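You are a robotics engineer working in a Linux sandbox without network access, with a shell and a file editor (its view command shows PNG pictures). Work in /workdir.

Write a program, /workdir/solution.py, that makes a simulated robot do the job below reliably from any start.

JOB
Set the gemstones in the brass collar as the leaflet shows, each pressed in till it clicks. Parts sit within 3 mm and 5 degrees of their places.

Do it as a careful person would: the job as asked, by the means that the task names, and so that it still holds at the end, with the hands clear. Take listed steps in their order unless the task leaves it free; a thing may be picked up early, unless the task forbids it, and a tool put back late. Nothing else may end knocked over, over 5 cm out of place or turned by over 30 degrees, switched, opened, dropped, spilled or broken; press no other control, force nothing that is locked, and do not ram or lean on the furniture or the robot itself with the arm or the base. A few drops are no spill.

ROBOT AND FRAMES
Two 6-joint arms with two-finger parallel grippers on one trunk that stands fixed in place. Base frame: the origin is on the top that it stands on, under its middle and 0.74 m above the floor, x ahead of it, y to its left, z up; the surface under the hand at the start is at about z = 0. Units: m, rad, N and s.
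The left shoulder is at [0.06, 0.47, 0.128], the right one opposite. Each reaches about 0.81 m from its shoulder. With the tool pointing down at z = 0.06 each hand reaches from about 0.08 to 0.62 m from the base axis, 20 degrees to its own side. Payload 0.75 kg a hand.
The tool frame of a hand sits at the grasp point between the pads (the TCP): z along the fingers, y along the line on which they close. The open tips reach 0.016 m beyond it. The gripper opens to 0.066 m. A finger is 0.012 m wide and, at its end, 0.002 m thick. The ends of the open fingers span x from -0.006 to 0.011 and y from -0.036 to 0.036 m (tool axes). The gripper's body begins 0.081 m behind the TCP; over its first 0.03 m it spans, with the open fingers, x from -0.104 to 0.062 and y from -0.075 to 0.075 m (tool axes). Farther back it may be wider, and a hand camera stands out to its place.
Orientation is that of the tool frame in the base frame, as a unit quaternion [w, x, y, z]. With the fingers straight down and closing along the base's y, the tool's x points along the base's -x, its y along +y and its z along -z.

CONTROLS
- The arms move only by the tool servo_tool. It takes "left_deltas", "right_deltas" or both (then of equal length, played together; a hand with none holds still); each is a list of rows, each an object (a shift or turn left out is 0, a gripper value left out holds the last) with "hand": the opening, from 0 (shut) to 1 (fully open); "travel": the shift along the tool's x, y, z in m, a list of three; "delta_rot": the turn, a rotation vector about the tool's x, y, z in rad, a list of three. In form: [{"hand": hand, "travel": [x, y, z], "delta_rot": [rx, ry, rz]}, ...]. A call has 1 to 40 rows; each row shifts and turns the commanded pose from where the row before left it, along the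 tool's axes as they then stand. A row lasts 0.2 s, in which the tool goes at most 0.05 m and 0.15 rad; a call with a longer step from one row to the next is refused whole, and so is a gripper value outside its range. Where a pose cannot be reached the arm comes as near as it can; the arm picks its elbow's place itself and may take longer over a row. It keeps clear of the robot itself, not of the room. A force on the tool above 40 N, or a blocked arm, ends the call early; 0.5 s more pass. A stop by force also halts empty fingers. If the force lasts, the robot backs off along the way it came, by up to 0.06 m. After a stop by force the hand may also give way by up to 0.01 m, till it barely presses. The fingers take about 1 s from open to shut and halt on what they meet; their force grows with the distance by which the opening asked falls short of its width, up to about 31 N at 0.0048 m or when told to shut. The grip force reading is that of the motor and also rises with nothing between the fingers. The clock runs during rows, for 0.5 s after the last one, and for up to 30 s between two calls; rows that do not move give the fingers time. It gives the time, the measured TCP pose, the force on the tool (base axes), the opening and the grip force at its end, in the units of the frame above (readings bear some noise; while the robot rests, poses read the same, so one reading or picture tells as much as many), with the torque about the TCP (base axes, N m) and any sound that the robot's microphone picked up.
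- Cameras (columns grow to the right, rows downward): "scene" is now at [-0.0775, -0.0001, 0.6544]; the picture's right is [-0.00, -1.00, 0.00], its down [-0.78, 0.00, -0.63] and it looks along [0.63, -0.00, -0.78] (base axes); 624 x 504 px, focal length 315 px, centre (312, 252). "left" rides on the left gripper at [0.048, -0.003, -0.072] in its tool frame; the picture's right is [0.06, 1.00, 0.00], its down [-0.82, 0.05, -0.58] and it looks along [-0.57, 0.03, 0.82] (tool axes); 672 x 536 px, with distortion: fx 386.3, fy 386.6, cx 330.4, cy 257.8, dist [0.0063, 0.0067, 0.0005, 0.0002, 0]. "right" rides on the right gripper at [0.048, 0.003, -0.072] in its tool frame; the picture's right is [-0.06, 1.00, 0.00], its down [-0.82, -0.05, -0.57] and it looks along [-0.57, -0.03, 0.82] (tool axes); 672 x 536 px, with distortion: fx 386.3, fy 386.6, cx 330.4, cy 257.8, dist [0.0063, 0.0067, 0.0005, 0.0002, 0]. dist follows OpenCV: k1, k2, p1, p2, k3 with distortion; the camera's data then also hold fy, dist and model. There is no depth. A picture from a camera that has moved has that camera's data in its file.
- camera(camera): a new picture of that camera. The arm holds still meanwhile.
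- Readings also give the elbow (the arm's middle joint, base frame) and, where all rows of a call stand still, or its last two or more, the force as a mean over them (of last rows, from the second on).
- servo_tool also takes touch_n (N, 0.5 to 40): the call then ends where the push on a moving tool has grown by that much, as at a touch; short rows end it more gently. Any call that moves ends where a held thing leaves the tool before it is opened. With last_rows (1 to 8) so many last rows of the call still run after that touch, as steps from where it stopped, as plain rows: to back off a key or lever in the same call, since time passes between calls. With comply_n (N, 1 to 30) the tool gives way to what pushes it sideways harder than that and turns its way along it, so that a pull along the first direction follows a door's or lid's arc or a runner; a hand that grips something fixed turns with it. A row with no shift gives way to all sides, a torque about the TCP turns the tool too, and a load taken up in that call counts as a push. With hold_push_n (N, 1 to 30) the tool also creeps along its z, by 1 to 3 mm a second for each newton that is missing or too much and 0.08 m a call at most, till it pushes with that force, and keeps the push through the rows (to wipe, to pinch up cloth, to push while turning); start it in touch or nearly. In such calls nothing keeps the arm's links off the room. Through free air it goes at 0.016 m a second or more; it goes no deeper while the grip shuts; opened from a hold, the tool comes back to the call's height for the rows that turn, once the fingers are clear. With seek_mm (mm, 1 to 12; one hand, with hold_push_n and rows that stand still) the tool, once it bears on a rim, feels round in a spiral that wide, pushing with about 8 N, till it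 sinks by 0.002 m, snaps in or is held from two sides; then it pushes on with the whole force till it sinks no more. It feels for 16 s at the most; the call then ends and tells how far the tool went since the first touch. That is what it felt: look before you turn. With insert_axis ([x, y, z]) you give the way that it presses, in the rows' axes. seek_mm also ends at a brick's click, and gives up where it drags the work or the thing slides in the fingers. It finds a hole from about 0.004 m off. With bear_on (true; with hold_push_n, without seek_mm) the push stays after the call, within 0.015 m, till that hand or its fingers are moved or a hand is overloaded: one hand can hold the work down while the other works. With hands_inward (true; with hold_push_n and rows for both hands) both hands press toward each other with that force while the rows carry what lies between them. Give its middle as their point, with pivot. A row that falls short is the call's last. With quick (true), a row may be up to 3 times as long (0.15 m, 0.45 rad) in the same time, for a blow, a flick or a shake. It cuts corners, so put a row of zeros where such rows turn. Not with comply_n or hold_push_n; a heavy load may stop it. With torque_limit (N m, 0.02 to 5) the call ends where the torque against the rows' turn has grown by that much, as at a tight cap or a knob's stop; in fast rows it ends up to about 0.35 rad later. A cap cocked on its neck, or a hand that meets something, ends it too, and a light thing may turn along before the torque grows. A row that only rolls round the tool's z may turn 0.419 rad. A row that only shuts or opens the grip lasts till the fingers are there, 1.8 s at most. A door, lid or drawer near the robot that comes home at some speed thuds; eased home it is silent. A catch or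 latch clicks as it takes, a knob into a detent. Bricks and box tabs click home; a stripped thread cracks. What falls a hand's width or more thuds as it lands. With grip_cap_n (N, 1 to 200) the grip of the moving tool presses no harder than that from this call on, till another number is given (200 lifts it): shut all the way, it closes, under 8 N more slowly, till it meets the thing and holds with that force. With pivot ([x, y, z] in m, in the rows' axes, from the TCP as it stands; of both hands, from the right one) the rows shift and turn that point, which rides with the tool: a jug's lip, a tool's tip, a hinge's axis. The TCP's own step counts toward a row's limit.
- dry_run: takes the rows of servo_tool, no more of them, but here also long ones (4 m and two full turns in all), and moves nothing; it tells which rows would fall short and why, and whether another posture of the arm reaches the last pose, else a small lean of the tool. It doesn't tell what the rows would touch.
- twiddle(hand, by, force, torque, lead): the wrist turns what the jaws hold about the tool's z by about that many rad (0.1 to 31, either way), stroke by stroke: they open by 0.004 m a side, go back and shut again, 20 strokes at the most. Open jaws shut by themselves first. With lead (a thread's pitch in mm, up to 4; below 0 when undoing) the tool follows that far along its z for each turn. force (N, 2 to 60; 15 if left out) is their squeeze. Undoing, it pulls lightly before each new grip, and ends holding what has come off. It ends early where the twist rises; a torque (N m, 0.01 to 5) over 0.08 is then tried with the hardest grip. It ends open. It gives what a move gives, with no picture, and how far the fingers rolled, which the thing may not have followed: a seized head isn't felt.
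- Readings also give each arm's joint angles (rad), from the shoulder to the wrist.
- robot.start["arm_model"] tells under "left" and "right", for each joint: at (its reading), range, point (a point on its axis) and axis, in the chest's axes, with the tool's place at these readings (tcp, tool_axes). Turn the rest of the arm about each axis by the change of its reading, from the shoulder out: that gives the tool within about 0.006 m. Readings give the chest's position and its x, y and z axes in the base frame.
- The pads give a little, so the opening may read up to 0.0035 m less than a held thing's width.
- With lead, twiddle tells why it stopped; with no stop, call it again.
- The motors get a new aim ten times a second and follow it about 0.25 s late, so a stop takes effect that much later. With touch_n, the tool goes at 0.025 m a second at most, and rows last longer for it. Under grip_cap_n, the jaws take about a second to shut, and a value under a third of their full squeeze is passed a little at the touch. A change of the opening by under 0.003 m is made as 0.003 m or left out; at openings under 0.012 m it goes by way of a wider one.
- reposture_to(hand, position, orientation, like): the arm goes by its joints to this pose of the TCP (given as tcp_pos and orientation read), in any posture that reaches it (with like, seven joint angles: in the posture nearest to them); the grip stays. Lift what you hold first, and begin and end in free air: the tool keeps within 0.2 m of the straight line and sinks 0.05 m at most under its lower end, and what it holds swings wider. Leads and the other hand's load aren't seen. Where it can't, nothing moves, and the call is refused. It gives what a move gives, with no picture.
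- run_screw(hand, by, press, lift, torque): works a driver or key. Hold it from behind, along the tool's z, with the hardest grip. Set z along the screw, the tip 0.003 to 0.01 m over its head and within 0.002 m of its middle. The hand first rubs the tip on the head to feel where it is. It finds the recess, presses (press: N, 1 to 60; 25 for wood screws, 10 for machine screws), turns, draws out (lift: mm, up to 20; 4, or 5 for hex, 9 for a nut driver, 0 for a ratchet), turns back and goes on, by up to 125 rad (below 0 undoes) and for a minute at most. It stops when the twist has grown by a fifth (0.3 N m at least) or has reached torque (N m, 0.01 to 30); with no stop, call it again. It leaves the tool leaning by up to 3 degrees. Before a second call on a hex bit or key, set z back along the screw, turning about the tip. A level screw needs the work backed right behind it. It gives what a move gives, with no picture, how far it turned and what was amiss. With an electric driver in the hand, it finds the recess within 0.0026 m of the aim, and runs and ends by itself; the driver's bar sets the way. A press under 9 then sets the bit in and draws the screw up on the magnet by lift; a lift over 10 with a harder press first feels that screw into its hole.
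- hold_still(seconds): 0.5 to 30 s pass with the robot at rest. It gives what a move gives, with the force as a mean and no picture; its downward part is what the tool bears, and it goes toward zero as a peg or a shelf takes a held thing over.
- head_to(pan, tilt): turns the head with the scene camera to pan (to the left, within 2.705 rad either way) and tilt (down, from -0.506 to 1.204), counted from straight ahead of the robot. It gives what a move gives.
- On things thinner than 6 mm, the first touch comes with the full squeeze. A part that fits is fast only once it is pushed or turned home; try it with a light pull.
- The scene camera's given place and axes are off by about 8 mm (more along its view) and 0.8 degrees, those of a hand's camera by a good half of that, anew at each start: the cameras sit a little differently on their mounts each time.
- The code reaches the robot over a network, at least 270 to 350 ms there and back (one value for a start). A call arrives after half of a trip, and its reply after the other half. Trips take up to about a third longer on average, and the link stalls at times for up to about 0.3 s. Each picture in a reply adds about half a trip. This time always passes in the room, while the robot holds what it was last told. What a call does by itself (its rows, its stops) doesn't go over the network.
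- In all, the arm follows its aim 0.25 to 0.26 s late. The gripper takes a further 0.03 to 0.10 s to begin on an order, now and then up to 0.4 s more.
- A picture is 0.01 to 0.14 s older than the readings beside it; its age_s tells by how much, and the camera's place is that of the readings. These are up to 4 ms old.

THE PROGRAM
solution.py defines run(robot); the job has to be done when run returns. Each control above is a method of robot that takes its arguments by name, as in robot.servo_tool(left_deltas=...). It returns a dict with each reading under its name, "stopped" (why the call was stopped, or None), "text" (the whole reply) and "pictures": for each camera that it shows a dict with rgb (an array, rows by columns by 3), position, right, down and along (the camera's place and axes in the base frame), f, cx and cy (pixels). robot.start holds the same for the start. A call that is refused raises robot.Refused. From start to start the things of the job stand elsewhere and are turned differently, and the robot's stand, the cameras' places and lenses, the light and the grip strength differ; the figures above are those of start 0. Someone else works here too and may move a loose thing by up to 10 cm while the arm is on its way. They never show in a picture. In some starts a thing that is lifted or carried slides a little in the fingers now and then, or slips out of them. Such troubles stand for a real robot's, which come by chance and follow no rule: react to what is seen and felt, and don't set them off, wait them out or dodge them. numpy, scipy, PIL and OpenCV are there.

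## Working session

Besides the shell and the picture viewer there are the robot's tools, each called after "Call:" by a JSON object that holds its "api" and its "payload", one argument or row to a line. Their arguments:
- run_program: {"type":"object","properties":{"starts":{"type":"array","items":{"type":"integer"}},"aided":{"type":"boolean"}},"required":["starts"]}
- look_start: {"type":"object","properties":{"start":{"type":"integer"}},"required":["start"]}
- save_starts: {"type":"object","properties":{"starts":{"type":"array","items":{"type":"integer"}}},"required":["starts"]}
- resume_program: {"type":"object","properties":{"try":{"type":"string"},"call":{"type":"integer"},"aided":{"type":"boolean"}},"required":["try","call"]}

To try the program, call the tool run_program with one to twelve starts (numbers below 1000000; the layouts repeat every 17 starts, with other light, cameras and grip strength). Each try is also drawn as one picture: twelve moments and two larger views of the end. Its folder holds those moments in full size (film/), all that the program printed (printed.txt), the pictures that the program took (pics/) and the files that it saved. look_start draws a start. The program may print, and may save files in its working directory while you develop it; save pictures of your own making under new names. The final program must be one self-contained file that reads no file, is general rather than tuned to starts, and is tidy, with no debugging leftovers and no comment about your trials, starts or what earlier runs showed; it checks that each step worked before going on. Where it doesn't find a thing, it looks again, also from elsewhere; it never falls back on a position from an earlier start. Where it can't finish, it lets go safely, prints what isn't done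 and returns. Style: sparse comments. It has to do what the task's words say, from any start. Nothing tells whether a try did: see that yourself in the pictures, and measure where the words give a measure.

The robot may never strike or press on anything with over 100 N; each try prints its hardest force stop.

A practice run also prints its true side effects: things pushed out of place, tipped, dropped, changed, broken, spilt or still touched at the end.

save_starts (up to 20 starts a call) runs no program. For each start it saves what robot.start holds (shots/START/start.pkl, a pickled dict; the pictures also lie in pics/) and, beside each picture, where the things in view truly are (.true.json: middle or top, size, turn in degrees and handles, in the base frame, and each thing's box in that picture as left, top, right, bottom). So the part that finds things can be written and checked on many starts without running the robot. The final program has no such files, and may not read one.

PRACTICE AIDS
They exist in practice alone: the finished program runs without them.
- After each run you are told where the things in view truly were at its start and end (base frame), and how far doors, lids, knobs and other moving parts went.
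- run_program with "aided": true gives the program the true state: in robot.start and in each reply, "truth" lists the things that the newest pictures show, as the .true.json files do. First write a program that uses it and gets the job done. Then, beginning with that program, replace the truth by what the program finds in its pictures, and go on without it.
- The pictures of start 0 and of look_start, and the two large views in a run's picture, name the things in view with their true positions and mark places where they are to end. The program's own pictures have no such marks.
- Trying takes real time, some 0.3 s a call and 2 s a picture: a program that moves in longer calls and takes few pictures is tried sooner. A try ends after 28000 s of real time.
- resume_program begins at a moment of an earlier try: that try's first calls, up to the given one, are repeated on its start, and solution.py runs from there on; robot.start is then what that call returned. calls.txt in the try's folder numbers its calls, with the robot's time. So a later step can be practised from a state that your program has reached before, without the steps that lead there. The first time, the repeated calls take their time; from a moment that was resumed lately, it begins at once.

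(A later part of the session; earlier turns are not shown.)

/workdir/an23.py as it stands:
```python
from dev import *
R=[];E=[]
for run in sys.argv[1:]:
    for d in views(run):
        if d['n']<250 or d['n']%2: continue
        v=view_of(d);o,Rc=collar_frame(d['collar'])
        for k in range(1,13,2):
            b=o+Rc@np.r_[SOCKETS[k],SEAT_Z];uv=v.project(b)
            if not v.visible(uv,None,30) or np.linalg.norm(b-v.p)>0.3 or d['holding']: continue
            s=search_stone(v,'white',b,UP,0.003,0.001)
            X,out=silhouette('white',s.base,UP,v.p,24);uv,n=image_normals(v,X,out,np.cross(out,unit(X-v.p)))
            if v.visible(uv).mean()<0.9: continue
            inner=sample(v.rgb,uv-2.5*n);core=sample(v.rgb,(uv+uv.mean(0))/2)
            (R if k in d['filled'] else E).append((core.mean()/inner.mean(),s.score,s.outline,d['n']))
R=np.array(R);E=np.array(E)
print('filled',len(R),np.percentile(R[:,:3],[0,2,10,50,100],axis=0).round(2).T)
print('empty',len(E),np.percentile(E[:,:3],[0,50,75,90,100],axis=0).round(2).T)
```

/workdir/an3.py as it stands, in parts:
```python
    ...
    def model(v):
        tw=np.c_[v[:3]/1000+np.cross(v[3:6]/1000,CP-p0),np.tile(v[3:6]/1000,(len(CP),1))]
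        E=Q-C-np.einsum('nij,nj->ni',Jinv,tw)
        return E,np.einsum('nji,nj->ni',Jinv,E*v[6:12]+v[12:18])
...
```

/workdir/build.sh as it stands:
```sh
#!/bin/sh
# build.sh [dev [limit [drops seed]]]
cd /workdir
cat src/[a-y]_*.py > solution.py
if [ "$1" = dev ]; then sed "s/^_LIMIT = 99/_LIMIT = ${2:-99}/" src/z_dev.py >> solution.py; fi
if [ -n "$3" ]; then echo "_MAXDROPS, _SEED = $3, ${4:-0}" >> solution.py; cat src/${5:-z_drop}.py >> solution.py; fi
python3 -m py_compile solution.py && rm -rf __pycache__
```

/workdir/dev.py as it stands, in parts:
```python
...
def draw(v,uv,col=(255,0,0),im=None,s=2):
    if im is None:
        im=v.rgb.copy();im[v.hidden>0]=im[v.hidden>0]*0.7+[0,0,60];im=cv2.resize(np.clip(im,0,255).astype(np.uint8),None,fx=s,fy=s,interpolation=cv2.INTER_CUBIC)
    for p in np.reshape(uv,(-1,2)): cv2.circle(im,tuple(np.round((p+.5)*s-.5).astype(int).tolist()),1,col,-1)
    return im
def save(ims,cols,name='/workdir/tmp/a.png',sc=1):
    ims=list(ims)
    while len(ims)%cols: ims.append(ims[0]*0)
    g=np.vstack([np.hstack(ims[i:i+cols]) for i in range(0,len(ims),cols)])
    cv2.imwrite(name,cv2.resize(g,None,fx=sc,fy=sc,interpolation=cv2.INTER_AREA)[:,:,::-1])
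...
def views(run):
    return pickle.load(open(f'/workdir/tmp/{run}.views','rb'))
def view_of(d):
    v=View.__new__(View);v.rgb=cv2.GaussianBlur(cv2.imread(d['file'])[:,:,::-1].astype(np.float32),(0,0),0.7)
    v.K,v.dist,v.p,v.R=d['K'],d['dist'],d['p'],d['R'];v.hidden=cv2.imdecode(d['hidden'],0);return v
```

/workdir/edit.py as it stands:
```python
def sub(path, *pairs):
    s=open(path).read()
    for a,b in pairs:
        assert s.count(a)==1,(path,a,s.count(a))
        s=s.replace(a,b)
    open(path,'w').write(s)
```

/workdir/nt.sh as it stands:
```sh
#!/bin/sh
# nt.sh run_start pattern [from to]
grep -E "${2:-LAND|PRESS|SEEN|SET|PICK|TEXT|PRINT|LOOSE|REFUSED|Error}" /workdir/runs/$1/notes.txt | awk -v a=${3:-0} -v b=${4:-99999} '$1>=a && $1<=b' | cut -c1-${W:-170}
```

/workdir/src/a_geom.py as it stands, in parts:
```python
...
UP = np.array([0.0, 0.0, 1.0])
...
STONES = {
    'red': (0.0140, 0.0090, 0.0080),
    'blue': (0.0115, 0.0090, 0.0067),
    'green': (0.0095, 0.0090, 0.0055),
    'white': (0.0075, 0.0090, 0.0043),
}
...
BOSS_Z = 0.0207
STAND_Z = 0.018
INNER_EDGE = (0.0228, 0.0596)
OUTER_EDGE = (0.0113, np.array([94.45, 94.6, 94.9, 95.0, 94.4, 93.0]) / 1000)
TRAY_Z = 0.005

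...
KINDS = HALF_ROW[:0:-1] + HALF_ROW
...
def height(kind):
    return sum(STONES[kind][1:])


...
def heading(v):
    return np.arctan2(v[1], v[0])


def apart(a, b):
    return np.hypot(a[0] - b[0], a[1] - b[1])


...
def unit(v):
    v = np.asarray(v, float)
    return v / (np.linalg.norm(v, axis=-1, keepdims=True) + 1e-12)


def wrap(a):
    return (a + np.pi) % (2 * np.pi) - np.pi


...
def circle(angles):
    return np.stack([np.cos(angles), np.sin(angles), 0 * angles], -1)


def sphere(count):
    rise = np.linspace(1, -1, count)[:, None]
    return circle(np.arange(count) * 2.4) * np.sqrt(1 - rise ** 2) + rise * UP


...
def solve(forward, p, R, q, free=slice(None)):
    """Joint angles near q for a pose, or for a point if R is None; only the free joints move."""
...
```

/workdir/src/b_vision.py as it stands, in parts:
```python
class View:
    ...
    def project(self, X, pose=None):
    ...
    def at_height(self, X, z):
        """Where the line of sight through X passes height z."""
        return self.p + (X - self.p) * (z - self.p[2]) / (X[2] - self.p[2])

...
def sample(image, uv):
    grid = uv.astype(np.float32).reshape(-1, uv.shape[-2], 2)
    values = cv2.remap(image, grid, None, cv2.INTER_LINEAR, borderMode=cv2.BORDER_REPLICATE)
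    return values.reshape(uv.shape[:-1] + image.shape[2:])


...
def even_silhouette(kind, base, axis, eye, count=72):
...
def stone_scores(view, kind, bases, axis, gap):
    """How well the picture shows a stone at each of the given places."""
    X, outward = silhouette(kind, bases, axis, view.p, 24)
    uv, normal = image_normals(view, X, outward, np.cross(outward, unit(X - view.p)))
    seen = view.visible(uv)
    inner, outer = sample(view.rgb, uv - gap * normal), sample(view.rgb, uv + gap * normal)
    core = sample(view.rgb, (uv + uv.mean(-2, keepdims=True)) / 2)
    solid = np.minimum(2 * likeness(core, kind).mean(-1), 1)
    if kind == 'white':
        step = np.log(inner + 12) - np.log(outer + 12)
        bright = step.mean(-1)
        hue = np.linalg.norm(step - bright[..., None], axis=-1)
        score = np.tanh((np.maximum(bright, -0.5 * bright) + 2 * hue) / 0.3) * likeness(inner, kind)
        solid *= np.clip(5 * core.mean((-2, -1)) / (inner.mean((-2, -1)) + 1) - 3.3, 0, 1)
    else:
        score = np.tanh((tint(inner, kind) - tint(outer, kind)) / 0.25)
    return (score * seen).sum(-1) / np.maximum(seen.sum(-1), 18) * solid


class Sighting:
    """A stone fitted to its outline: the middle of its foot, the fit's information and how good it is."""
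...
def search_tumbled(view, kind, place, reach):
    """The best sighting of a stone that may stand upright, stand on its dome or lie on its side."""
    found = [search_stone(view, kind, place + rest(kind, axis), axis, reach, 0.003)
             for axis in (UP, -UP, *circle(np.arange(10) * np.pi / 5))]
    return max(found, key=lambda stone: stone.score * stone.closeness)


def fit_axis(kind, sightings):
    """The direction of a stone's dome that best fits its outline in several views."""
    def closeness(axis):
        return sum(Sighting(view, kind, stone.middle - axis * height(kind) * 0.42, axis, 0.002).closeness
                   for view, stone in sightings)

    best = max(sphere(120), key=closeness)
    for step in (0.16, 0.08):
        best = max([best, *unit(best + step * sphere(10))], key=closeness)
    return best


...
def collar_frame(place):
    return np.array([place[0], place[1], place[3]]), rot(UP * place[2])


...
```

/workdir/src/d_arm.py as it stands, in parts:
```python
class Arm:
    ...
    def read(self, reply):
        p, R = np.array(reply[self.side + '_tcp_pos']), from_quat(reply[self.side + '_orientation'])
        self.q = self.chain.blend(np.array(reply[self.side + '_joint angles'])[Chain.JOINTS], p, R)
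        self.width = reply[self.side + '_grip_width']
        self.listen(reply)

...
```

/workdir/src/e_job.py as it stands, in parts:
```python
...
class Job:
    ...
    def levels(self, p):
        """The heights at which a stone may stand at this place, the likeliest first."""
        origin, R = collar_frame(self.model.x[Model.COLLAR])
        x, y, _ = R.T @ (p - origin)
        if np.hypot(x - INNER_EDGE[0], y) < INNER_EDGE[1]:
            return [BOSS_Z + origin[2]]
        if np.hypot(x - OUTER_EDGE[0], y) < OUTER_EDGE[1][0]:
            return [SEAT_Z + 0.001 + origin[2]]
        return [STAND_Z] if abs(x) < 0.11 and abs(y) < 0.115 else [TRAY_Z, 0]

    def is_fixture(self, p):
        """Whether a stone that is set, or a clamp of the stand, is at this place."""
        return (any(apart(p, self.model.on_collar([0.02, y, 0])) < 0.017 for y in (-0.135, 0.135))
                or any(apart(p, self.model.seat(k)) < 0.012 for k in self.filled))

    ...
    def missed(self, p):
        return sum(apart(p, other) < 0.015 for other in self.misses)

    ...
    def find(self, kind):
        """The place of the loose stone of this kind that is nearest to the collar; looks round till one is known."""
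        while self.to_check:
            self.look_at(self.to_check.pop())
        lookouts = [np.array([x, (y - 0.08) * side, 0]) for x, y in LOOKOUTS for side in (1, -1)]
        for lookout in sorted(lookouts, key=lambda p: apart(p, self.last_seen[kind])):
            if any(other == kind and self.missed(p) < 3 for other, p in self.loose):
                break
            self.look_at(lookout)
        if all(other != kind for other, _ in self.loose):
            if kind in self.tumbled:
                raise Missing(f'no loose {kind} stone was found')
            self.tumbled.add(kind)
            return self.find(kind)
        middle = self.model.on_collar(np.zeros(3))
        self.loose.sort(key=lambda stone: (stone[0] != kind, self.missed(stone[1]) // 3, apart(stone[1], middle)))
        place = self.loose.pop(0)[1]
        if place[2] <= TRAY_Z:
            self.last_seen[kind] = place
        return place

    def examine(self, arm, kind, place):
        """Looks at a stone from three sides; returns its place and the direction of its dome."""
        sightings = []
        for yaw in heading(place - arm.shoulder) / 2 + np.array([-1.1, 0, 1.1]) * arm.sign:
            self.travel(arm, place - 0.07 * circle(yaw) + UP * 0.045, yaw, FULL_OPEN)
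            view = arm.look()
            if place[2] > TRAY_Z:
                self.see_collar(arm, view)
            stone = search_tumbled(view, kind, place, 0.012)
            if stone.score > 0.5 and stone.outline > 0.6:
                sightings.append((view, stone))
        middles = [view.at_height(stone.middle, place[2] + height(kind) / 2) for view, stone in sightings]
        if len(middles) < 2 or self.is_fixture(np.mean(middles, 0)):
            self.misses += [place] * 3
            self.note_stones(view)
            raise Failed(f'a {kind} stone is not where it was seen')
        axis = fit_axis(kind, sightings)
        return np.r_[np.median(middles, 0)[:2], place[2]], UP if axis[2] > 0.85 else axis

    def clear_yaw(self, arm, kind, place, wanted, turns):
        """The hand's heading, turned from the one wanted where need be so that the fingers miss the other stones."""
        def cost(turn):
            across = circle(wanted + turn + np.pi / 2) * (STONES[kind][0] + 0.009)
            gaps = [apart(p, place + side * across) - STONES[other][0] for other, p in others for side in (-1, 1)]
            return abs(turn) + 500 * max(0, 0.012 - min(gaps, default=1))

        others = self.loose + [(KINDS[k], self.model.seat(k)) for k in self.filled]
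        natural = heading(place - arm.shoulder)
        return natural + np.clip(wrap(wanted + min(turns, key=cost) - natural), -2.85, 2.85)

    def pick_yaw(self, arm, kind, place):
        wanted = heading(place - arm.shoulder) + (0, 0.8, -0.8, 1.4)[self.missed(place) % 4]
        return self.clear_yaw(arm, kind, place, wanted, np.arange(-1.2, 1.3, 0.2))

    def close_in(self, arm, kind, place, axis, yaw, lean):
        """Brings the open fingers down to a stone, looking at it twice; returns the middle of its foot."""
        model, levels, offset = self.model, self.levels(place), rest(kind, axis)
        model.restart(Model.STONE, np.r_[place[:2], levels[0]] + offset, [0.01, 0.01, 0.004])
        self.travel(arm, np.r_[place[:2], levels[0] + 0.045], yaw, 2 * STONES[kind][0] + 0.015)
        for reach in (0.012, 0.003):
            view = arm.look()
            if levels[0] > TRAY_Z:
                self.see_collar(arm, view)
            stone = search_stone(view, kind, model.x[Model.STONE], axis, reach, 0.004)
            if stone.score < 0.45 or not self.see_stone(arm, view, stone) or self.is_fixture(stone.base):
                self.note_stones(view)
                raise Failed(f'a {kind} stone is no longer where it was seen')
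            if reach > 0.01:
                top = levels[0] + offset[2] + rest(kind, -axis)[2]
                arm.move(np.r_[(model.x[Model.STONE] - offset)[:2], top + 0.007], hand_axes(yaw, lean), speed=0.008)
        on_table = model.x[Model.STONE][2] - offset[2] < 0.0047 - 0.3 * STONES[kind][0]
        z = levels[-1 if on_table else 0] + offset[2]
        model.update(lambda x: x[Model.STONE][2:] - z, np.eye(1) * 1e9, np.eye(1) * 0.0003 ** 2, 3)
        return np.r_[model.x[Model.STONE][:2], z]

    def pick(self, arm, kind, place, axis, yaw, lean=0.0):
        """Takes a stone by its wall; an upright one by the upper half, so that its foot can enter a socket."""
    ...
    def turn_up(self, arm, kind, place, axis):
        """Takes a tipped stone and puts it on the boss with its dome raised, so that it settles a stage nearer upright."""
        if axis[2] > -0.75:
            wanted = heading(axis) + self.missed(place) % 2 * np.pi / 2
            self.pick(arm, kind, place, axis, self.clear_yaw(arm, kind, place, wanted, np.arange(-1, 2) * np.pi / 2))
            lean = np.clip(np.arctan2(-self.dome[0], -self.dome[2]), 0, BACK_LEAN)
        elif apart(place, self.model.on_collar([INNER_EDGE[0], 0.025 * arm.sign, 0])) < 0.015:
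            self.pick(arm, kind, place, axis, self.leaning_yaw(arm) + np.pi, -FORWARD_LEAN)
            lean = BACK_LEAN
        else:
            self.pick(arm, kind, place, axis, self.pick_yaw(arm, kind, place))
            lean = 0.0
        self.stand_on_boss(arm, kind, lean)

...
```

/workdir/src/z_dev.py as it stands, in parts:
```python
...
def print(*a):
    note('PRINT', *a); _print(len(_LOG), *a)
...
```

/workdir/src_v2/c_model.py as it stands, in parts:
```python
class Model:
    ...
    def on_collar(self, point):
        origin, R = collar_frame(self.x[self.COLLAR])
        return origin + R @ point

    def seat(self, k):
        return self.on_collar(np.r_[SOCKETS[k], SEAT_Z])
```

```bash
cd /workdir; W=190 ./nt.sh 020_start29 'TRUTH|FORCED|PRINT|EXAMINED|BOSS|SET |PICK|TEXT|lower' 80 660 | head -110
```

```text
  80    lower True dz 0.19
  81 PICKED [0.16, -0.01, 20.72]
  86 FORCED at [273.63, 112.35, 61.79]
  86 PRINT forced drop
  89 TRUTH blue gemstone [0.267, 0.148, 0.008] tilt 163
 101 EXAMINED blue [272.54, 147.89, 5.0] [272.0, 149.35, 5.0] tilt 159.92 az 68.88 truth ([0.267, 0.148, 0.008], 163)
 101 PICK left blue [272.0, 149.35, 5.0]
 111    lower False dz 4.93
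 111 PRINT the fingers did not close well on a blue stone
 121 EXAMINED blue [273.51, 147.46, 0.0] [274.86, 148.11, 0.0] tilt 165.35 az 70.45 truth ([0.267, 0.148, 0.008], 166)
 121 PICK left blue [274.86, 148.11, 0.0]
 131    lower False dz 1.33
 133 PRINT the fingers did not close well on a blue stone
 143 EXAMINED blue [274.47, 147.77, 0.0] [275.22, 144.9, 0.0] tilt 168.44 az 87.37 truth ([0.267, 0.145, 0.008], 167)
 143 PICK left blue [275.22, 144.9, 0.0]
 152    lower True dz -0.09
 153 PICKED [-0.58, 0.17, 8.42]
 159    lower False dz 2.27
 161 BOSS blue lean 0.0 dome [0.19, -0.04, 0.98]
 164 TRUTH blue gemstone [0.336, 0.036, 0.03] tilt 167
 170 EXAMINED blue [342.63, 35.04, 21.62] [344.28, 36.47, 21.62] tilt 167.86 az 84.19 truth ([0.336, 0.036, 0.03], 167)
 170 PICK left blue [344.28, 36.47, 21.62]
 180    lower True dz -0.84
 181 PICKED [6.06, -0.03, 9.99]
 187    lower False dz 5.22
 189 BOSS blue lean 0.87 dome [-0.78, 0.01, 0.62]
 192 TRUTH blue gemstone [0.332, 0.019, 0.03] tilt 180
 198 EXAMINED blue [343.25, 38.0, 21.93] [341.45, 19.35, 21.93] tilt 180.0 az 180.0 truth ([0.332, 0.019, 0.03], 180)
 198 PICK left blue [341.45, 19.35, 21.93]
 207    lower True dz -0.98
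 208 PICKED [1.13, 0.0, 7.84]
 214    lower False dz 2.93
 216 BOSS blue lean 0.0 dome [-0.02, -0.0, 1.0]
 219 TRUTH blue gemstone [0.337, 0.035, 0.03] tilt 180
 225 EXAMINED blue [343.27, 35.13, 22.03] [344.99, 35.9, 22.03] tilt 180.0 az 0.0 truth ([0.337, 0.035, 0.03], 180)
 225 PICK left blue [344.99, 35.9, 22.03]
 233    lower True dz -0.1
 234 PICKED [2.18, 0.02, 10.94]
 240    lower False dz 5.43
 242 BOSS blue lean 0.87 dome [-0.64, -0.0, 0.77]
 245 TRUTH blue gemstone [0.335, 0.036, 0.034] tilt 90
 251 EXAMINED blue [343.1, 38.07, 21.98] [345.56, 37.23, 21.98] tilt 96.34 az 85.4 truth ([0.335, 0.036, 0.034], 90)
 251 PICK left blue [345.56, 37.23, 21.98]
 258    lower True dz 0.42
 259 PICKED [4.26, 0.01, 13.21]
 265    lower False dz 4.69
 267 BOSS blue lean 0.87 dome [-0.99, -0.0, 0.11]
 270 TRUTH blue gemstone [0.338, 0.046, 0.03] tilt 180
 276 EXAMINED blue [344.95, 37.5, 22.06] [346.76, 47.4, 22.06] tilt 180.0 az 0.0 truth ([0.338, 0.046, 0.03], 180)
 276 PICK left blue [346.76, 47.4, 22.06]
 283    lower True dz 0.42
 284 PICKED [3.2, -0.04, 10.21]
 290    lower False dz 5.75
 292 BOSS blue lean 0.87 dome [-0.64, 0.01, 0.77]
 301 EXAMINED blue [344.7, 37.95, 22.02] [348.63, 36.97, 22.02] tilt 92.21 az 84.39 truth ([0.338, 0.036, 0.034], 90)
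 301 PICK left blue [348.63, 36.97, 22.02]
 309    lower True dz -1.5
 310 PICKED [4.41, 0.03, 11.41]
 316    lower False dz 4.55
 318 BOSS blue lean 0.87 dome [-1.0, -0.0, 0.05]
 327 EXAMINED blue [343.82, 38.65, 21.96] [345.57, 47.4, 21.96] tilt 180.0 az 0.0 truth ([0.337, 0.046, 0.03], 180)
 327 PICK left blue [345.57, 47.4, 21.96]
 334    lower True dz 0.21
 335 PICKED [4.38, -0.01, 10.1]
 341    lower False dz 5.82
 343 BOSS blue lean 0.87 dome [-0.63, 0.0, 0.77]
 352 EXAMINED blue [343.97, 38.47, 21.9] [344.2, 38.0, 21.9] tilt 92.21 az 84.39 truth ([0.334, 0.036, 0.034], 90)
 352 PICK left blue [344.2, 38.0, 21.9]
 360    lower True dz -0.47
 361 PICKED [4.21, 0.01, 12.54]
 367    lower False dz 4.52
 369 BOSS blue lean 0.87 dome [-1.0, 0.0, 0.05]
 378 EXAMINED blue [344.19, 36.96, 21.87] [346.06, 45.86, 21.87] tilt 180.0 az 0.0 truth ([0.338, 0.044, 0.03], 180)
 378 PICK left blue [346.06, 45.86, 21.87]
 386    lower True dz -0.22
 387 PICKED [4.54, -0.0, 9.6]
 393    lower False dz 5.8
 395 BOSS blue lean 0.87 dome [-0.63, 0.0, 0.78]
 404 EXAMINED blue [343.94, 37.71, 21.81] [348.79, 36.73, 21.81] tilt 88.51 az -93.73 truth ([0.338, 0.035, 0.034], 90)
 404 PICK left blue [348.79, 36.73, 21.81]
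 413    lower True dz -0.28
 414 PICKED [5.09, -0.02, 13.87]
 420    lower False dz 5.19
 422 BOSS blue lean 0.87 dome [-1.0, 0.0, -0.04]
 431 EXAMINED blue [343.72, 37.33, 21.77] [346.88, 46.69, 21.77] tilt 0.0 az 0.0 truth ([0.34, 0.045, 0.03], 0)
 431 PICK left blue [346.88, 46.69, 21.77]
 439    lower True dz -0.17
 445    lower True dz -0.16
 446 PICKED [0.46, 0.02, 20.64]
 454    lower False dz 3.19
 460    lower False dz 3.51
 465    TEXT None ['heard: snap']
 467 SET 8 blue None seat [278.73, 63.29, 21.83]
 476 EXAMINED blue [355.34, 188.46, 5.0] [355.74, 185.99, 5.0] tilt 0.0 az 0.0 truth ([0.35, 0.184, 0.013], 0)
 476 PICK left blue [355.74, 185.99, 5.0]
 483    lower True dz 0.25
 484 PICKED [0.52, 0.01, 21.07]
 489 FORCED at [317.89, 74.48, 62.55]
 489 PRINT forced drop
 492 TRUTH blue gemstone [0.264, 0.132, 0.011] tilt 90
 513 EXAMINED blue [266.49, 133.01, 5.0] [268.5, 134.95, 5.0] tilt 92.37 az -53.49 truth ([0.264, 0.132, 0.011], 90)
 513 PICK left blue [268.5, 134.95, 5.0]
 523    lower False dz 11.76
 523 PRINT the fingers did not close well on a blue stone
 533 EXAMINED blue [269.08, 133.91, 0.0] [271.65, 131.81, 0.0] tilt 88.74 az -54.06 truth ([0.264, 0.132, 0.011], 90)
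 533 PICK left blue [271.65, 131.81, 0.0]
 543    lower False dz 12.39
 543 PRINT the fingers did not close well on a blue stone
 553 EXAMINED blue [269.94, 135.4, 0.0] [272.49, 130.85, 0.0] tilt 88.74 az -54.06 truth ([0.264, 0.132, 0.011], 90)
 553 PICK left blue [272.49, 130.85, 0.0]
```

```bash
cd /workdir; python3 replay.py 020_start29 > /dev/null & 
sed -i 's/core.mean()\/inner.mean(),/core.mean()\/sample(v.rgb,uv+2.5*n).max(1).mean(),/; s/ or d\[.n.\]%2//' an23.py; python3 an23.py 018_start27 018_start30 018_start33 017_start14 017_start18 018_start39 017_start19 017_start21 017_start23 017_start24; wait
cat > an24.py <<'E'
# an24.py run n...: the three views that end at call n
from dev import *
run=sys.argv[1];V=views(run);ims=[]
N={int(l.split()[0]):l for l in open(f'runs/{run}/notes.txt') if ' EXAMINED ' in l}
for n in map(int,sys.argv[2:]):
    kind=N[n].split()[2];place=np.array(eval('['+N[n].split('[')[1]))/1000
    S=[(v,search_tumbled(v,kind,place,0.012)) for v in [view_of(d) for d in V if d['n']<=n][-3:]] if 0 else [(v,search_tumbled(v,kind,place,0.012)) for v in map(view_of,[d for d in V if d['n']<=n][-3:])]
    a=fit_axis(kind,S)
    for ax in (a,a*[-1,-1,1]):
        ss=[Sighting(v,kind,s.middle-ax*height(kind)*0.42,ax,0.002) for v,s in S]
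        print(n,ax.round(2),[round(s.closeness,2) for s in ss])
        for (v,_),s in zip(S,ss):
            c=v.project(s.middle).round().astype(int)*4;im=draw(v,v.project(even_silhouette(kind,s.base,ax,v.p,40)[0]),s=4)
            ims.append(cv2.copyMakeBorder(im,150,150,150,150,0)[c[1]:c[1]+300,c[0]:c[0]+300])
save(ims,6)
E
python3 an24.py 020_start29 251 301 404 513
```

```text
filled 90 [[0.65 0.77 0.92 1.27 1.91]
 [0.42 0.6  0.66 0.94 1.  ]
 [0.68 0.7  0.76 0.89 1.  ]]
empty 185 [[0.26 0.68 1.11 1.26 1.78]
 [0.   0.5  1.   1.   1.  ]
 [0.12 0.72 0.9  0.96 1.  ]]
251 [-0.08 -1.   -0.02] [np.float64(0.86), np.float64(0.69), np.float64(0.61)]
251 [ 0.08  1.   -0.02] [np.float64(0.81), np.float64(0.4), np.float64(0.44)]
301 [ 0.1   0.99 -0.06] [np.float64(0.84), np.float64(0.4), np.float64(0.49)]
301 [-0.1  -0.99 -0.06] [np.float64(0.81), np.float64(0.57), np.float64(0.65)]
404 [-0.07 -1.    0.03] [np.float64(0.81), np.float64(0.6), np.float64(0.63)]
404 [0.07 1.   0.03] [np.float64(0.75), np.float64(0.39), np.float64(0.42)]
513 [ 0.59 -0.81  0.02] [np.float64(0.73), np.float64(0.78), np.float64(0.63)]
513 [-0.59  0.81  0.02] [np.float64(0.63), np.float64(0.64), np.float64(0.29)]
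```

View /workdir/tmp/a.png

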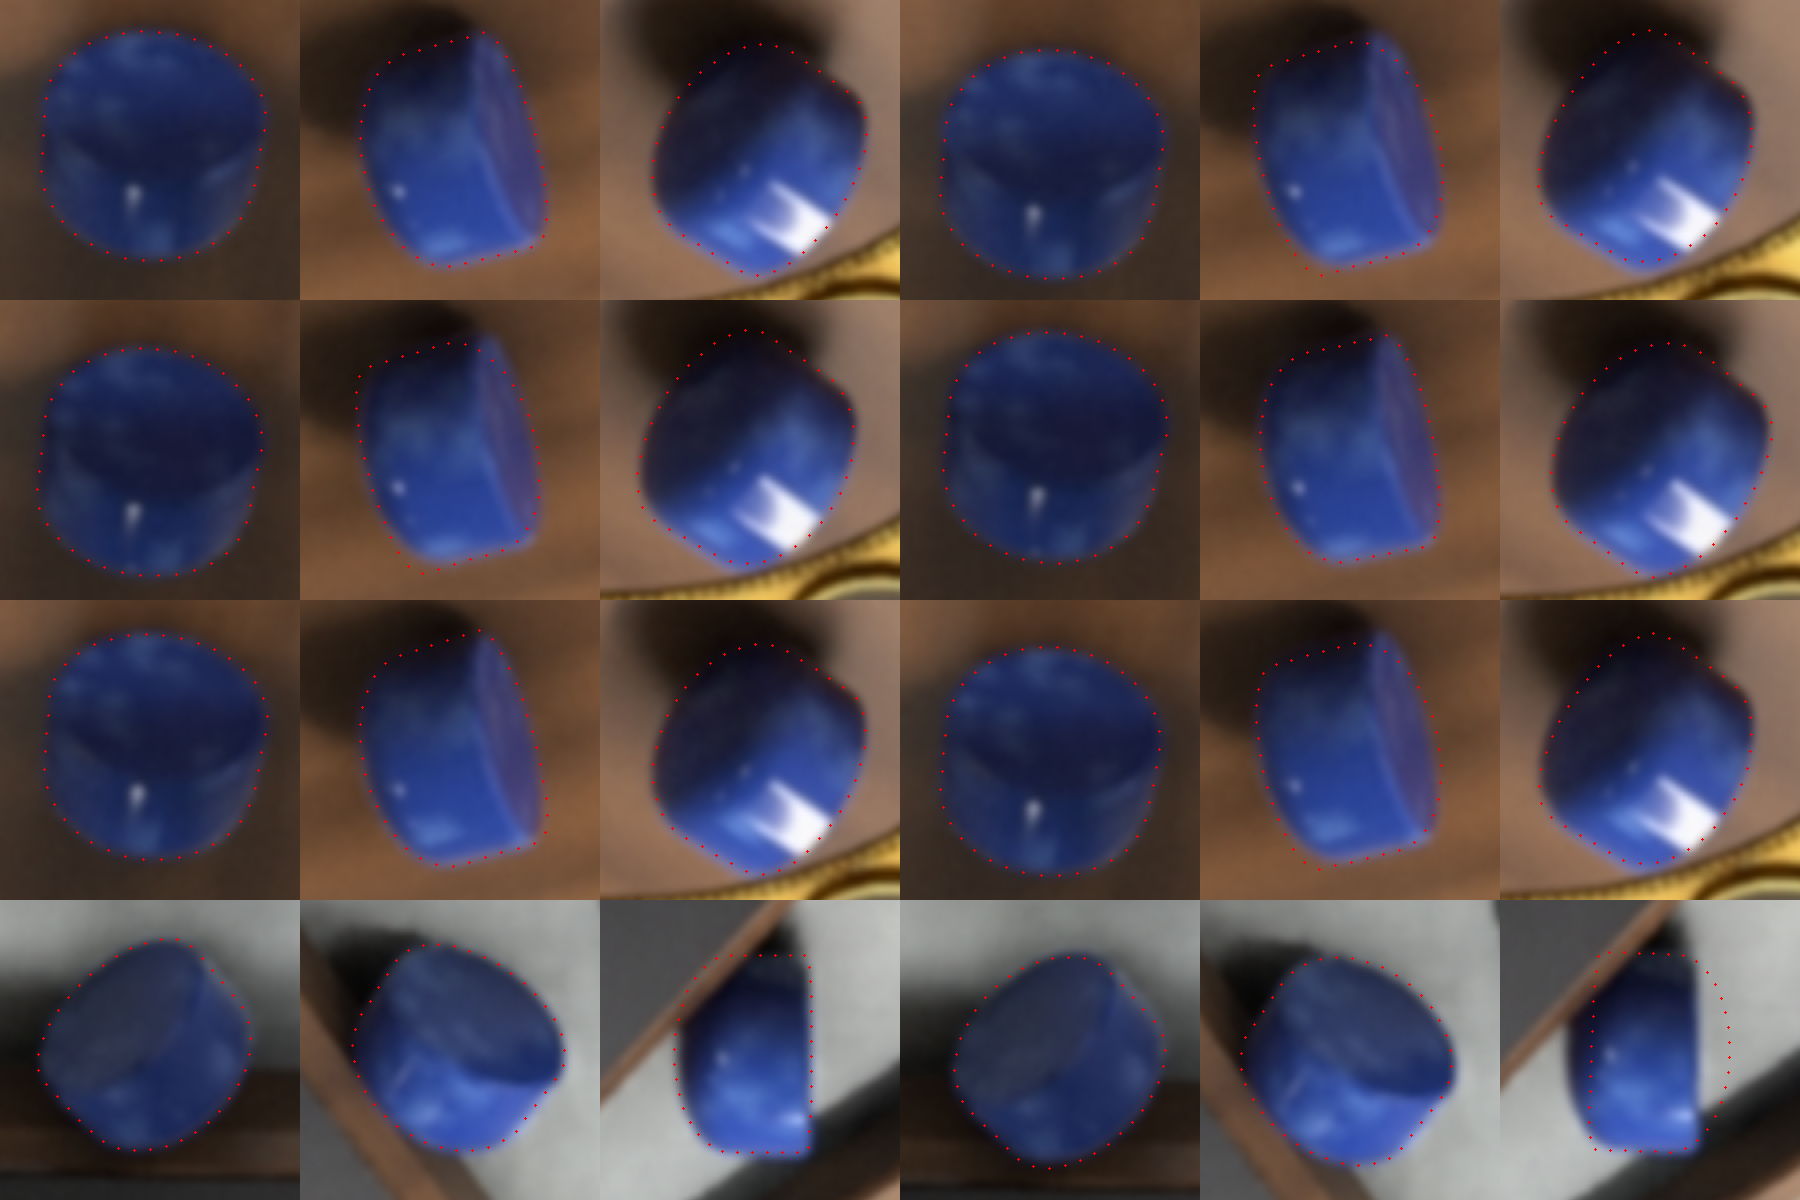

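```bash
cd /workdir; sed -i 's/sample(v.rgb,uv+2.5\*n).max(1).mean()/sample(v.rgb,uv.mean(0)+1.8*(uv-uv.mean(0))).max(1).mean()/; s/\[0,50,75,90,100\]/[0,50,90,98,100]/' an23.py; python3 an23.py 018_start27 018_start30 018_start33 017_start14 017_start18 018_start39 017_start19 017_start21 017_start23 017_start24
python3 - <<'E'
from dev import *
ims=[]
for run,ns in (('018_start27',(547,)),('018_start30',(499,)),('020_start29',(492,))):
    for d in views(run):
        if d['n'] in ns:
            v=view_of(d);o,R=collar_frame(d['collar']);g=np.arange(-0.17,0.17,0.0006)
            X=np.stack([*np.meshgrid(g,g),np.full((len(g),)*2,STAND_Z)],-1)@R.T+o
            im=np.clip(sample(v.rgb,v.project(X)),0,255).astype(np.uint8)
            for t in (-0.12,-0.1,0.1,0.12):
                i=int((t+0.17)/0.0006);im[i,::4]=(255,0,0);im[::4,i]=(255,0,0)
            ims.append(im)
save(ims,3)
E
```

```text
filled 90 [[0.56 0.61 0.73 1.26 1.86]
 [0.42 0.6  0.66 0.94 1.  ]
 [0.68 0.7  0.76 0.89 1.  ]]
empty 185 [[0.25 0.64 1.32 1.56 1.73]
 [0.   0.5  1.   1.   1.  ]
 [0.12 0.72 0.96 1.   1.  ]]
```

View /workdir/tmp/a.png

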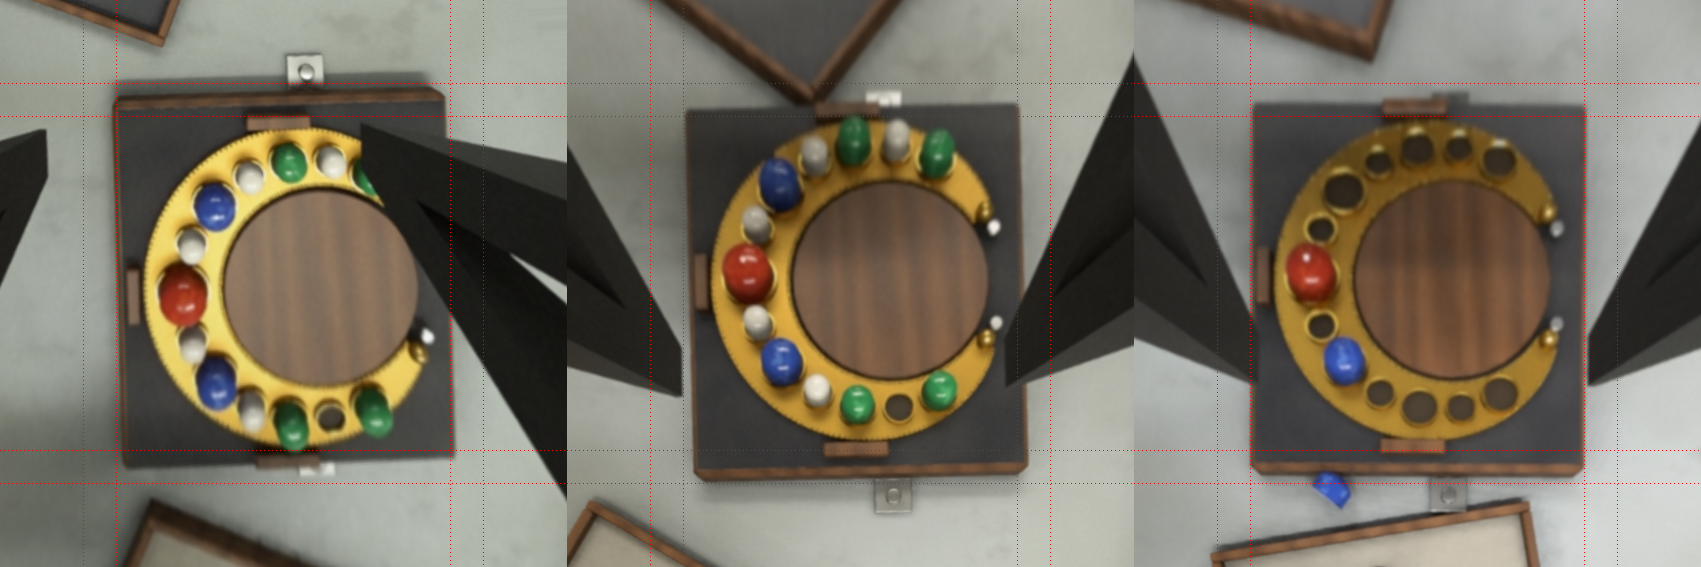

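```bash
cd /workdir; python3 - <<'E'
from edit import sub
sub('src/b_vision.py',("""        solid *= np.clip(5 * core.mean((-2, -1)) / (inner.mean((-2, -1)) + 1) - 3.3, 0, 1)
""","""        around = sample(view.rgb, 1.8 * uv - 0.8 * uv.mean(-2, keepdims=True)).max(-1).mean(-1)
        solid *= np.clip(5 * core.mean((-2, -1)) / (around + 1) - 2, 0, 1)
"""),("""    best = max(sphere(120), key=closeness)
    for step in (0.16, 0.08):
        best = max([best, *unit(best + step * sphere(10))], key=closeness)
    return best
""","""    def refine(axis):
        for step in (0.16, 0.08):
            axis = max([axis, *unit(axis + step * sphere(10))], key=closeness)
        return axis

    rough = sorted(sphere(120), key=closeness)[-4:]
    return max(map(refine, [*rough, -rough[-1], UP]), key=closeness)
"""))
sub('src/a_geom.py',("STAND_Z = 0.018\n","STAND_Z = 0.018\nSTAND_SIZE = np.array([0.1, 0.11])\nCLAMPS = ([0.017, 0.128, 0], [0.017, -0.128, 0])\n"))
sub('src/c_model.py',("""    def seat(self, k):""","""    def off_stand(self, p):
        \"\"\"How far outside the stand's top a place is.\"\"\"
        origin, R = collar_frame(self.x[self.COLLAR])
        return (np.abs(R.T @ (p - origin))[:2] - STAND_SIZE).max()

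    def seat(self, k):"""))
sub('src/e_job.py',("""        return [STAND_Z] if abs(x) < 0.11 and abs(y) < 0.115 else [TRAY_Z, 0]
""","""        return [STAND_Z] if self.model.off_stand(p) < 0 else [TRAY_Z, 0]
"""),("any(apart(p, self.model.on_collar([0.02, y, 0])) < 0.017 for y in (-0.135, 0.135))","any(apart(p, self.model.on_collar(clamp)) < 0.017 for clamp in CLAMPS)"),
("self.missed(p) < 3 for other","self.missed(p) != 3 for other"),
('''so that the fingers miss the other stones."""
        def cost(turn):
            across = circle(wanted + turn + np.pi / 2) * (STONES[kind][0] + 0.009)
            gaps = [apart(p, place + side * across) - STONES[other][0] for other, p in others for side in (-1, 1)]
            return''','''so that the fingers miss what is near."""
        def cost(turn):
            across = circle(wanted + turn + np.pi / 2) * (STONES[kind][0] + 0.009)
            fingers = place + across, place - across
            gaps = [apart(p, finger) - STONES[other][0] for other, p in others for finger in fingers]
            gaps += [self.model.off_stand(finger) for finger in fingers if place[2] <= TRAY_Z]
            return'''),
("""            wanted = heading(axis) + self.missed(place) % 2 * np.pi / 2
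            self.pick(arm, kind, place, axis, self.clear_yaw(arm, kind, place, wanted, np.arange(-1, 2) * np.pi / 2))
""","""            self.pick(arm, kind, place, axis, self.pick_yaw(arm, kind, place, heading(axis)))
"""))
s=open('src/e_job.py').read()
a=s.index('    def clear_yaw');b=s.index('    def close_in')
s=s[:a]+'''    def pick_yaw(self, arm, kind, place, wanted=None):
        """The hand's heading, turned after a miss and where the fingers would meet the stand or another stone."""
        def cost(yaw):
            across = circle(yaw + np.pi / 2) * (STONES[kind][0] + 0.009)
            fingers = place + across, place - across
            gaps = [apart(p, finger) - STONES[other][0] for other, p in others for finger in fingers]
            gaps += [self.model.off_stand(finger) for finger in fingers if place[2] <= TRAY_Z]
            return abs(yaw - wanted) + 500 * max(0, 0.012 - min(gaps, default=1))

        others = self.loose + [(KINDS[k], self.model.seat(k)) for k in self.filled]
        natural = heading(place - arm.shoulder)
        wanted = (natural if wanted is None else wanted) + (0, 1.57, 0.8, -0.8)[self.missed(place) % 4]
        return natural + np.clip(wrap(min(wanted + np.arange(-8, 9) * 0.2, key=cost) - natural), -2.85, 2.85)

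'''+s[b:]
open('src/e_job.py','w').write(s)
E
python3 - <<'E'
s=open('/workdir/an23.py').read()
s=s.replace("    for d in views(run):\n","    V=views(run)\n    for d,nx in zip(V,V[1:]):\n").replace("            b=o+Rc","            if k in nx['filled'] and k not in d['filled']: continue\n            b=o+Rc")
open('/workdir/an23.py','w').write(s)
E
python3 an23.py 018_start27 018_start30 018_start33 017_start14 017_start18 018_start39 017_start19 017_start21 017_start23 017_start24 &  python3 an24.py 020_start29 101 198 251 301 352 404 431 513 | awk 'NR%2'; wait;  W=190 ./nt.sh 020_start29 'TRUTH|tumbled|LOOSE' 1100 1130
```

```text
filled 80 [[0.56 0.61 0.71 1.23 1.86]
 [0.39 0.57 0.65 0.96 1.  ]
 [0.68 0.7  0.75 0.89 1.  ]]
empty 126 [[0.27 0.53 0.73 0.91 1.02]
 [0.   0.23 0.56 0.63 0.65]
 [0.15 0.58 0.75 0.82 0.96]]
101 [ 0.08  0.39 -0.92] [np.float64(0.54), np.float64(0.6), np.float64(0.66)]
198 [-0.02 -0.   -1.  ] [np.float64(0.8), np.float64(0.65), np.float64(0.84)]
251 [-0.08 -1.   -0.02] [np.float64(0.86), np.float64(0.69), np.float64(0.61)]
301 [-0.12 -0.99  0.02] [np.float64(0.8), np.float64(0.68), np.float64(0.64)]
352 [-0.14 -0.99  0.01] [np.float64(0.87), np.float64(0.68), np.float64(0.67)]
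404 [-0.12 -0.99 -0.02] [np.float64(0.82), np.float64(0.68), np.float64(0.59)]
431 [0. 0. 1.] [np.float64(0.91), np.float64(0.85), np.float64(0.75)]
513 [ 0.59 -0.8  -0.03] [np.float64(0.77), np.float64(0.77), np.float64(0.62)]
1107 LOOSE [('w', [287.6, 128.9]), ('w', [249.0, 139.0]), ('g', [296.9, 196.5]), ('g', [240.0, 205.8]), ('w', [268.6, -212.5]), ('w', [212.9, -219.1]), ('g', [378.4, 285.8]), ('g', [369.5, 2
1110 LOOSE [('w', [287.6, 128.9]), ('w', [249.0, 139.0]), ('g', [296.9, 196.5]), ('g', [240.0, 205.8]), ('w', [268.6, -212.5]), ('w', [212.9, -219.1]), ('g', [378.4, 285.8]), ('g', [369.5, 2
1115   tumbled blue score 0.92 outline 0.75 close 0.53 off [-4.38, 11.76, 8.5] [-0.81, 0.59, 0.0]
1118   tumbled blue score 0.98 outline 0.83 close 0.67 off [-2.67, 13.52, 6.08] [0.0, 0.0, 1.0]
1121   tumbled blue score 1.0 outline 0.9 close 0.65 off [-1.55, 12.03, 4.88] [0.0, 0.0, 1.0]
1121 LOOSE [('b', [272.0, 132.4]), ('w', [287.6, 128.9]), ('w', [249.0, 139.0]), ('g', [296.9, 196.5]), ('g', [240.0, 205.8]), ('w', [268.6, -212.5]), ('w', [212.9, -219.1]), ('g', [378.4, 2
1126 LOOSE [('b', [272.0, 132.4]), ('w', [287.6, 128.9]), ('w', [249.0, 139.0]), ('g', [296.9, 196.5]), ('g', [240.0, 205.8]), ('w', [268.6, -212.5]), ('w', [212.9, -219.1]), ('g', [378.4, 2
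1129 LOOSE [('b', [272.0, 132.4]), ('w', [287.6, 128.9]), ('w', [249.0, 139.0]), ('g', [296.9, 196.5]), ('g', [240.0, 205.8]), ('w', [268.6, -212.5]), ('w', [212.9, -219.1]), ('g', [378.4, 2
```

```bash
cd /workdir; python3 - <<'E'
from edit import sub
sub('src/b_vision.py',('''def fit_axis(kind, sightings):''','''def triangulate(sightings):
    rays = [unit(stone.middle - view.p) for view, stone in sightings]
    across = [np.eye(3) - 0.99 * np.outer(ray, ray) for ray in rays]
    return np.linalg.solve(sum(across), sum(A @ stone.middle for A, (_, stone) in zip(across, sightings)))


def fit_axis(kind, sightings):'''))
sub('src/e_job.py',("search_tumbled(view, kind, place, 0.012)","search_tumbled(view, kind, place, 0.015)"),
("""        middles = [view.at_height(stone.middle, place[2] + height(kind) / 2) for view, stone in sightings]
        if len(middles) < 2 or self.is_fixture(np.mean(middles, 0)):
""","""        if len(sightings) < 2 or self.is_fixture(triangulate(sightings)):
"""),("""        axis = fit_axis(kind, sightings)
        return np.r_[np.median(middles, 0)[:2], place[2]], UP if axis[2] > 0.85 else axis
""","""        middle, axis = triangulate(sightings), fit_axis(kind, sightings)
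        return np.r_[middle[:2], self.levels(middle)[0]], UP if axis[2] > 0.85 else axis
"""))
E
./build.sh dev 99 13 5
```

```text
(no output)
```

Call:
{"api": "run_program", "payload": {
  "starts": [29,25],
  "aided": true
}}

```text
start 29: the program ran to its end; ended at 3248 s after 1505 calls; force stops 6, the hardest at 56 N; side effects: none; picture: runs/021_start29/film.png
truly, at the start (base frame, m): red gemstone middle [0.3, 0.251, 0.014], turned -99.0 degrees; white gemstone middle [0.15, -0.227, 0.012], turned -72.0 degrees; white gemstone middle [0.173, -0.299, 0.012], turned -72.0 degrees; blue gemstone middle [0.35, 0.188, 0.013], turned -99.0 degrees; blue gemstone middle [0.251, 0.311, 0.013], turned -99.0 degrees; white gemstone middle [0.205, -0.221, 0.012], turned -72.0 degrees; white gemstone middle [0.228, -0.292, 0.012], turned -72.0 degrees; green gemstone middle [0.366, 0.293, 0.012], turned -99.0 degrees; green gemstone middle [0.235, 0.205, 0.012], turned -99.0 degrees; white gemstone middle [0.261, -0.215, 0.012], turned -72.0 degrees; white gemstone middle [0.284, -0.286, 0.012], turned -72.0 degrees; green gemstone middle [0.292, 0.195, 0.012], turned -99.0 degrees; green gemstone middle [0.309, 0.305, 0.012], turned -99.0 degrees; brass collar middle [0.313, 0.01, 0.024], turned -90.0 degrees; large stone tray middle [0.3, 0.251, 0.006], turned -99.0 degrees; small stone tray middle [0.219, -0.264, 0.006], turned -72.0 degrees
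truly, at the end (base frame, m): red gemstone middle [0.251, 0.012, 0.03], turned -147.0 degrees; white gemstone middle [0.256, -0.017, 0.028], turned -33.0 degrees; white gemstone middle [0.173, -0.299, 0.012], turned -72.0 degrees; blue gemstone middle [0.269, -0.04, 0.029], turned 99.0 degrees; blue gemstone middle [0.271, 0.062, 0.029], turned -66.0 degrees; white gemstone middle [0.337, -0.066, 0.028], turned 50.0 degrees; white gemstone middle [0.228, -0.292, 0.012], turned -72.0 degrees; green gemstone middle [0.312, -0.065, 0.028], turned -30.0 degrees; green gemstone middle [0.362, 0.078, 0.028], turned -47.0 degrees; white gemstone middle [0.289, -0.057, 0.028], turned 49.0 degrees; white gemstone middle [0.339, 0.086, 0.028], turned 119.0 degrees; green gemstone middle [0.315, 0.086, 0.028], turned 122.0 degrees; green gemstone middle [0.36, -0.059, 0.028], turned 15.0 degrees; small stone tray middle [0.219, -0.264, 0.006], turned -72.0 degrees; large stone tray middle [0.3, 0.251, 0.006], turned -98.0 degrees; brass collar middle [0.312, 0.01, 0.024], turned -91.0 degrees
80 forced drop
230 forced drop
255 a stone slipped out of the fingers
295 a place is out of reach
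392 forced drop
463 forced drop
612 forced drop
711 forced drop
883 forced drop
898 a white stone is not where it was seen
912 a white stone is no longer where it was seen
922 a white stone is not where it was seen
936 a white stone is no longer where it was seen
984 a white stone is not where it was seen
1089 forced drop
1110 a white stone is no longer where it was seen
1121 a white stone is not where it was seen
1140 the fingers did not close well on a white stone
1254 a white stone is not where it was seen
1263 a white stone is not where it was seen
1283 the fingers did not close well on a white stone
1303 the fingers did not close well on a white stone
1329 the arm was stopped on its way
1331 a stone slipped out of the fingers
1349 a white stone is not where it was seen
1358 a white stone is not where it was seen
1367 a white stone is not where it was seen
1376 a white stone is not where it was seen
1397 the fingers did not close well on a white stone
1410 a place is out of reach
1419 a white stone is not where it was seen
1433 a white stone is not where it was seen
1474 a place is out of reach
1500 the arm was stopped on its way
1500 a white stone could not be set
1500 not done: 2 white still to be set
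calls 1505 set 11

start 25: the program ran to its end; ended at 2567 s after 1198 calls; force stops 0; side effects: none; picture: runs/021_start25/film.png
truly, at the start (base frame, m): red gemstone middle [0.267, 0.246, 0.014], turned -95.0 degrees; white gemstone middle [0.28, -0.278, 0.012], turned -96.0 degrees; white gemstone middle [0.272, -0.353, 0.012], turned -96.0 degrees; blue gemstone middle [0.32, 0.186, 0.013], turned -95.0 degrees; blue gemstone middle [0.215, 0.303, 0.013], turned -95.0 degrees; white gemstone middle [0.334, -0.296, 0.012], turned -96.0 degrees; white gemstone middle [0.325, -0.37, 0.012], turned -96.0 degrees; green gemstone middle [0.33, 0.292, 0.012], turned -95.0 degrees; green gemstone middle [0.204, 0.197, 0.012], turned -95.0 degrees; white gemstone middle [0.387, -0.313, 0.012], turned -96.0 degrees; white gemstone middle [0.379, -0.387, 0.012], turned -96.0 degrees; green gemstone middle [0.262, 0.19, 0.012], turned -95.0 degrees; green gemstone middle [0.273, 0.301, 0.012], turned -95.0 degrees; brass collar middle [0.313, -0.04, 0.024], turned -90.0 degrees; large stone tray middle [0.267, 0.246, 0.006], turned -95.0 degrees; small stone tray middle [0.329, -0.34, 0.006], turned -96.0 degrees
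truly, at the end (base frame, m): red gemstone middle [0.253, -0.04, 0.03], turned -139.0 degrees; white gemstone middle [0.28, -0.278, 0.012], turned -96.0 degrees; white gemstone middle [0.272, -0.353, 0.012], turned -96.0 degrees; blue gemstone middle [0.272, 0.011, 0.029], turned 143.0 degrees; blue gemstone middle [0.272, -0.091, 0.029], turned -39.0 degrees; white gemstone middle [0.334, -0.296, 0.012], turned -96.0 degrees; white gemstone middle [0.325, -0.37, 0.012], turned -96.0 degrees; green gemstone middle [0.364, -0.108, 0.028], turned 13.0 degrees; green gemstone middle [0.315, 0.036, 0.028], turned 174.0 degrees; white gemstone middle [0.387, -0.313, 0.012], turned -96.0 degrees; white gemstone middle [0.379, -0.387, 0.012], turned -96.0 degrees; green gemstone middle [0.362, 0.029, 0.028], turned -130.0 degrees; green gemstone middle [0.337, -0.066, 0.029], turned 14.0 degrees; large stone tray middle [0.267, 0.246, 0.006], turned -95.0 degrees; small stone tray middle [0.329, -0.34, 0.006], turned -96.0 degrees; brass collar middle [0.314, -0.04, 0.024], turned -90.0 degrees
84 forced drop
153 forced drop
245 forced drop
394 forced drop
464 forced drop
549 a green stone is no longer where it was seen
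652 a green stone is no longer where it was seen
686 a green stone is no longer where it was seen
753 a green stone is no longer where it was seen
787 a green stone is no longer where it was seen
821 a green stone is no longer where it was seen
855 a green stone is no longer where it was seen
889 a green stone is no longer where it was seen
923 a green stone is no longer where it was seen
957 a green stone is no longer where it was seen
991 a green stone is no longer where it was seen
1025 a green stone is no longer where it was seen
1059 a green stone is no longer where it was seen
1093 a green stone is no longer where it was seen
1127 a green stone is no longer where it was seen
1161 a green stone is no longer where it was seen
1195 a green stone is no longer where it was seen
1195 a green stone could not be set
1195 not done: 1 green, 6 white still to be set
calls 1198 set 6
```

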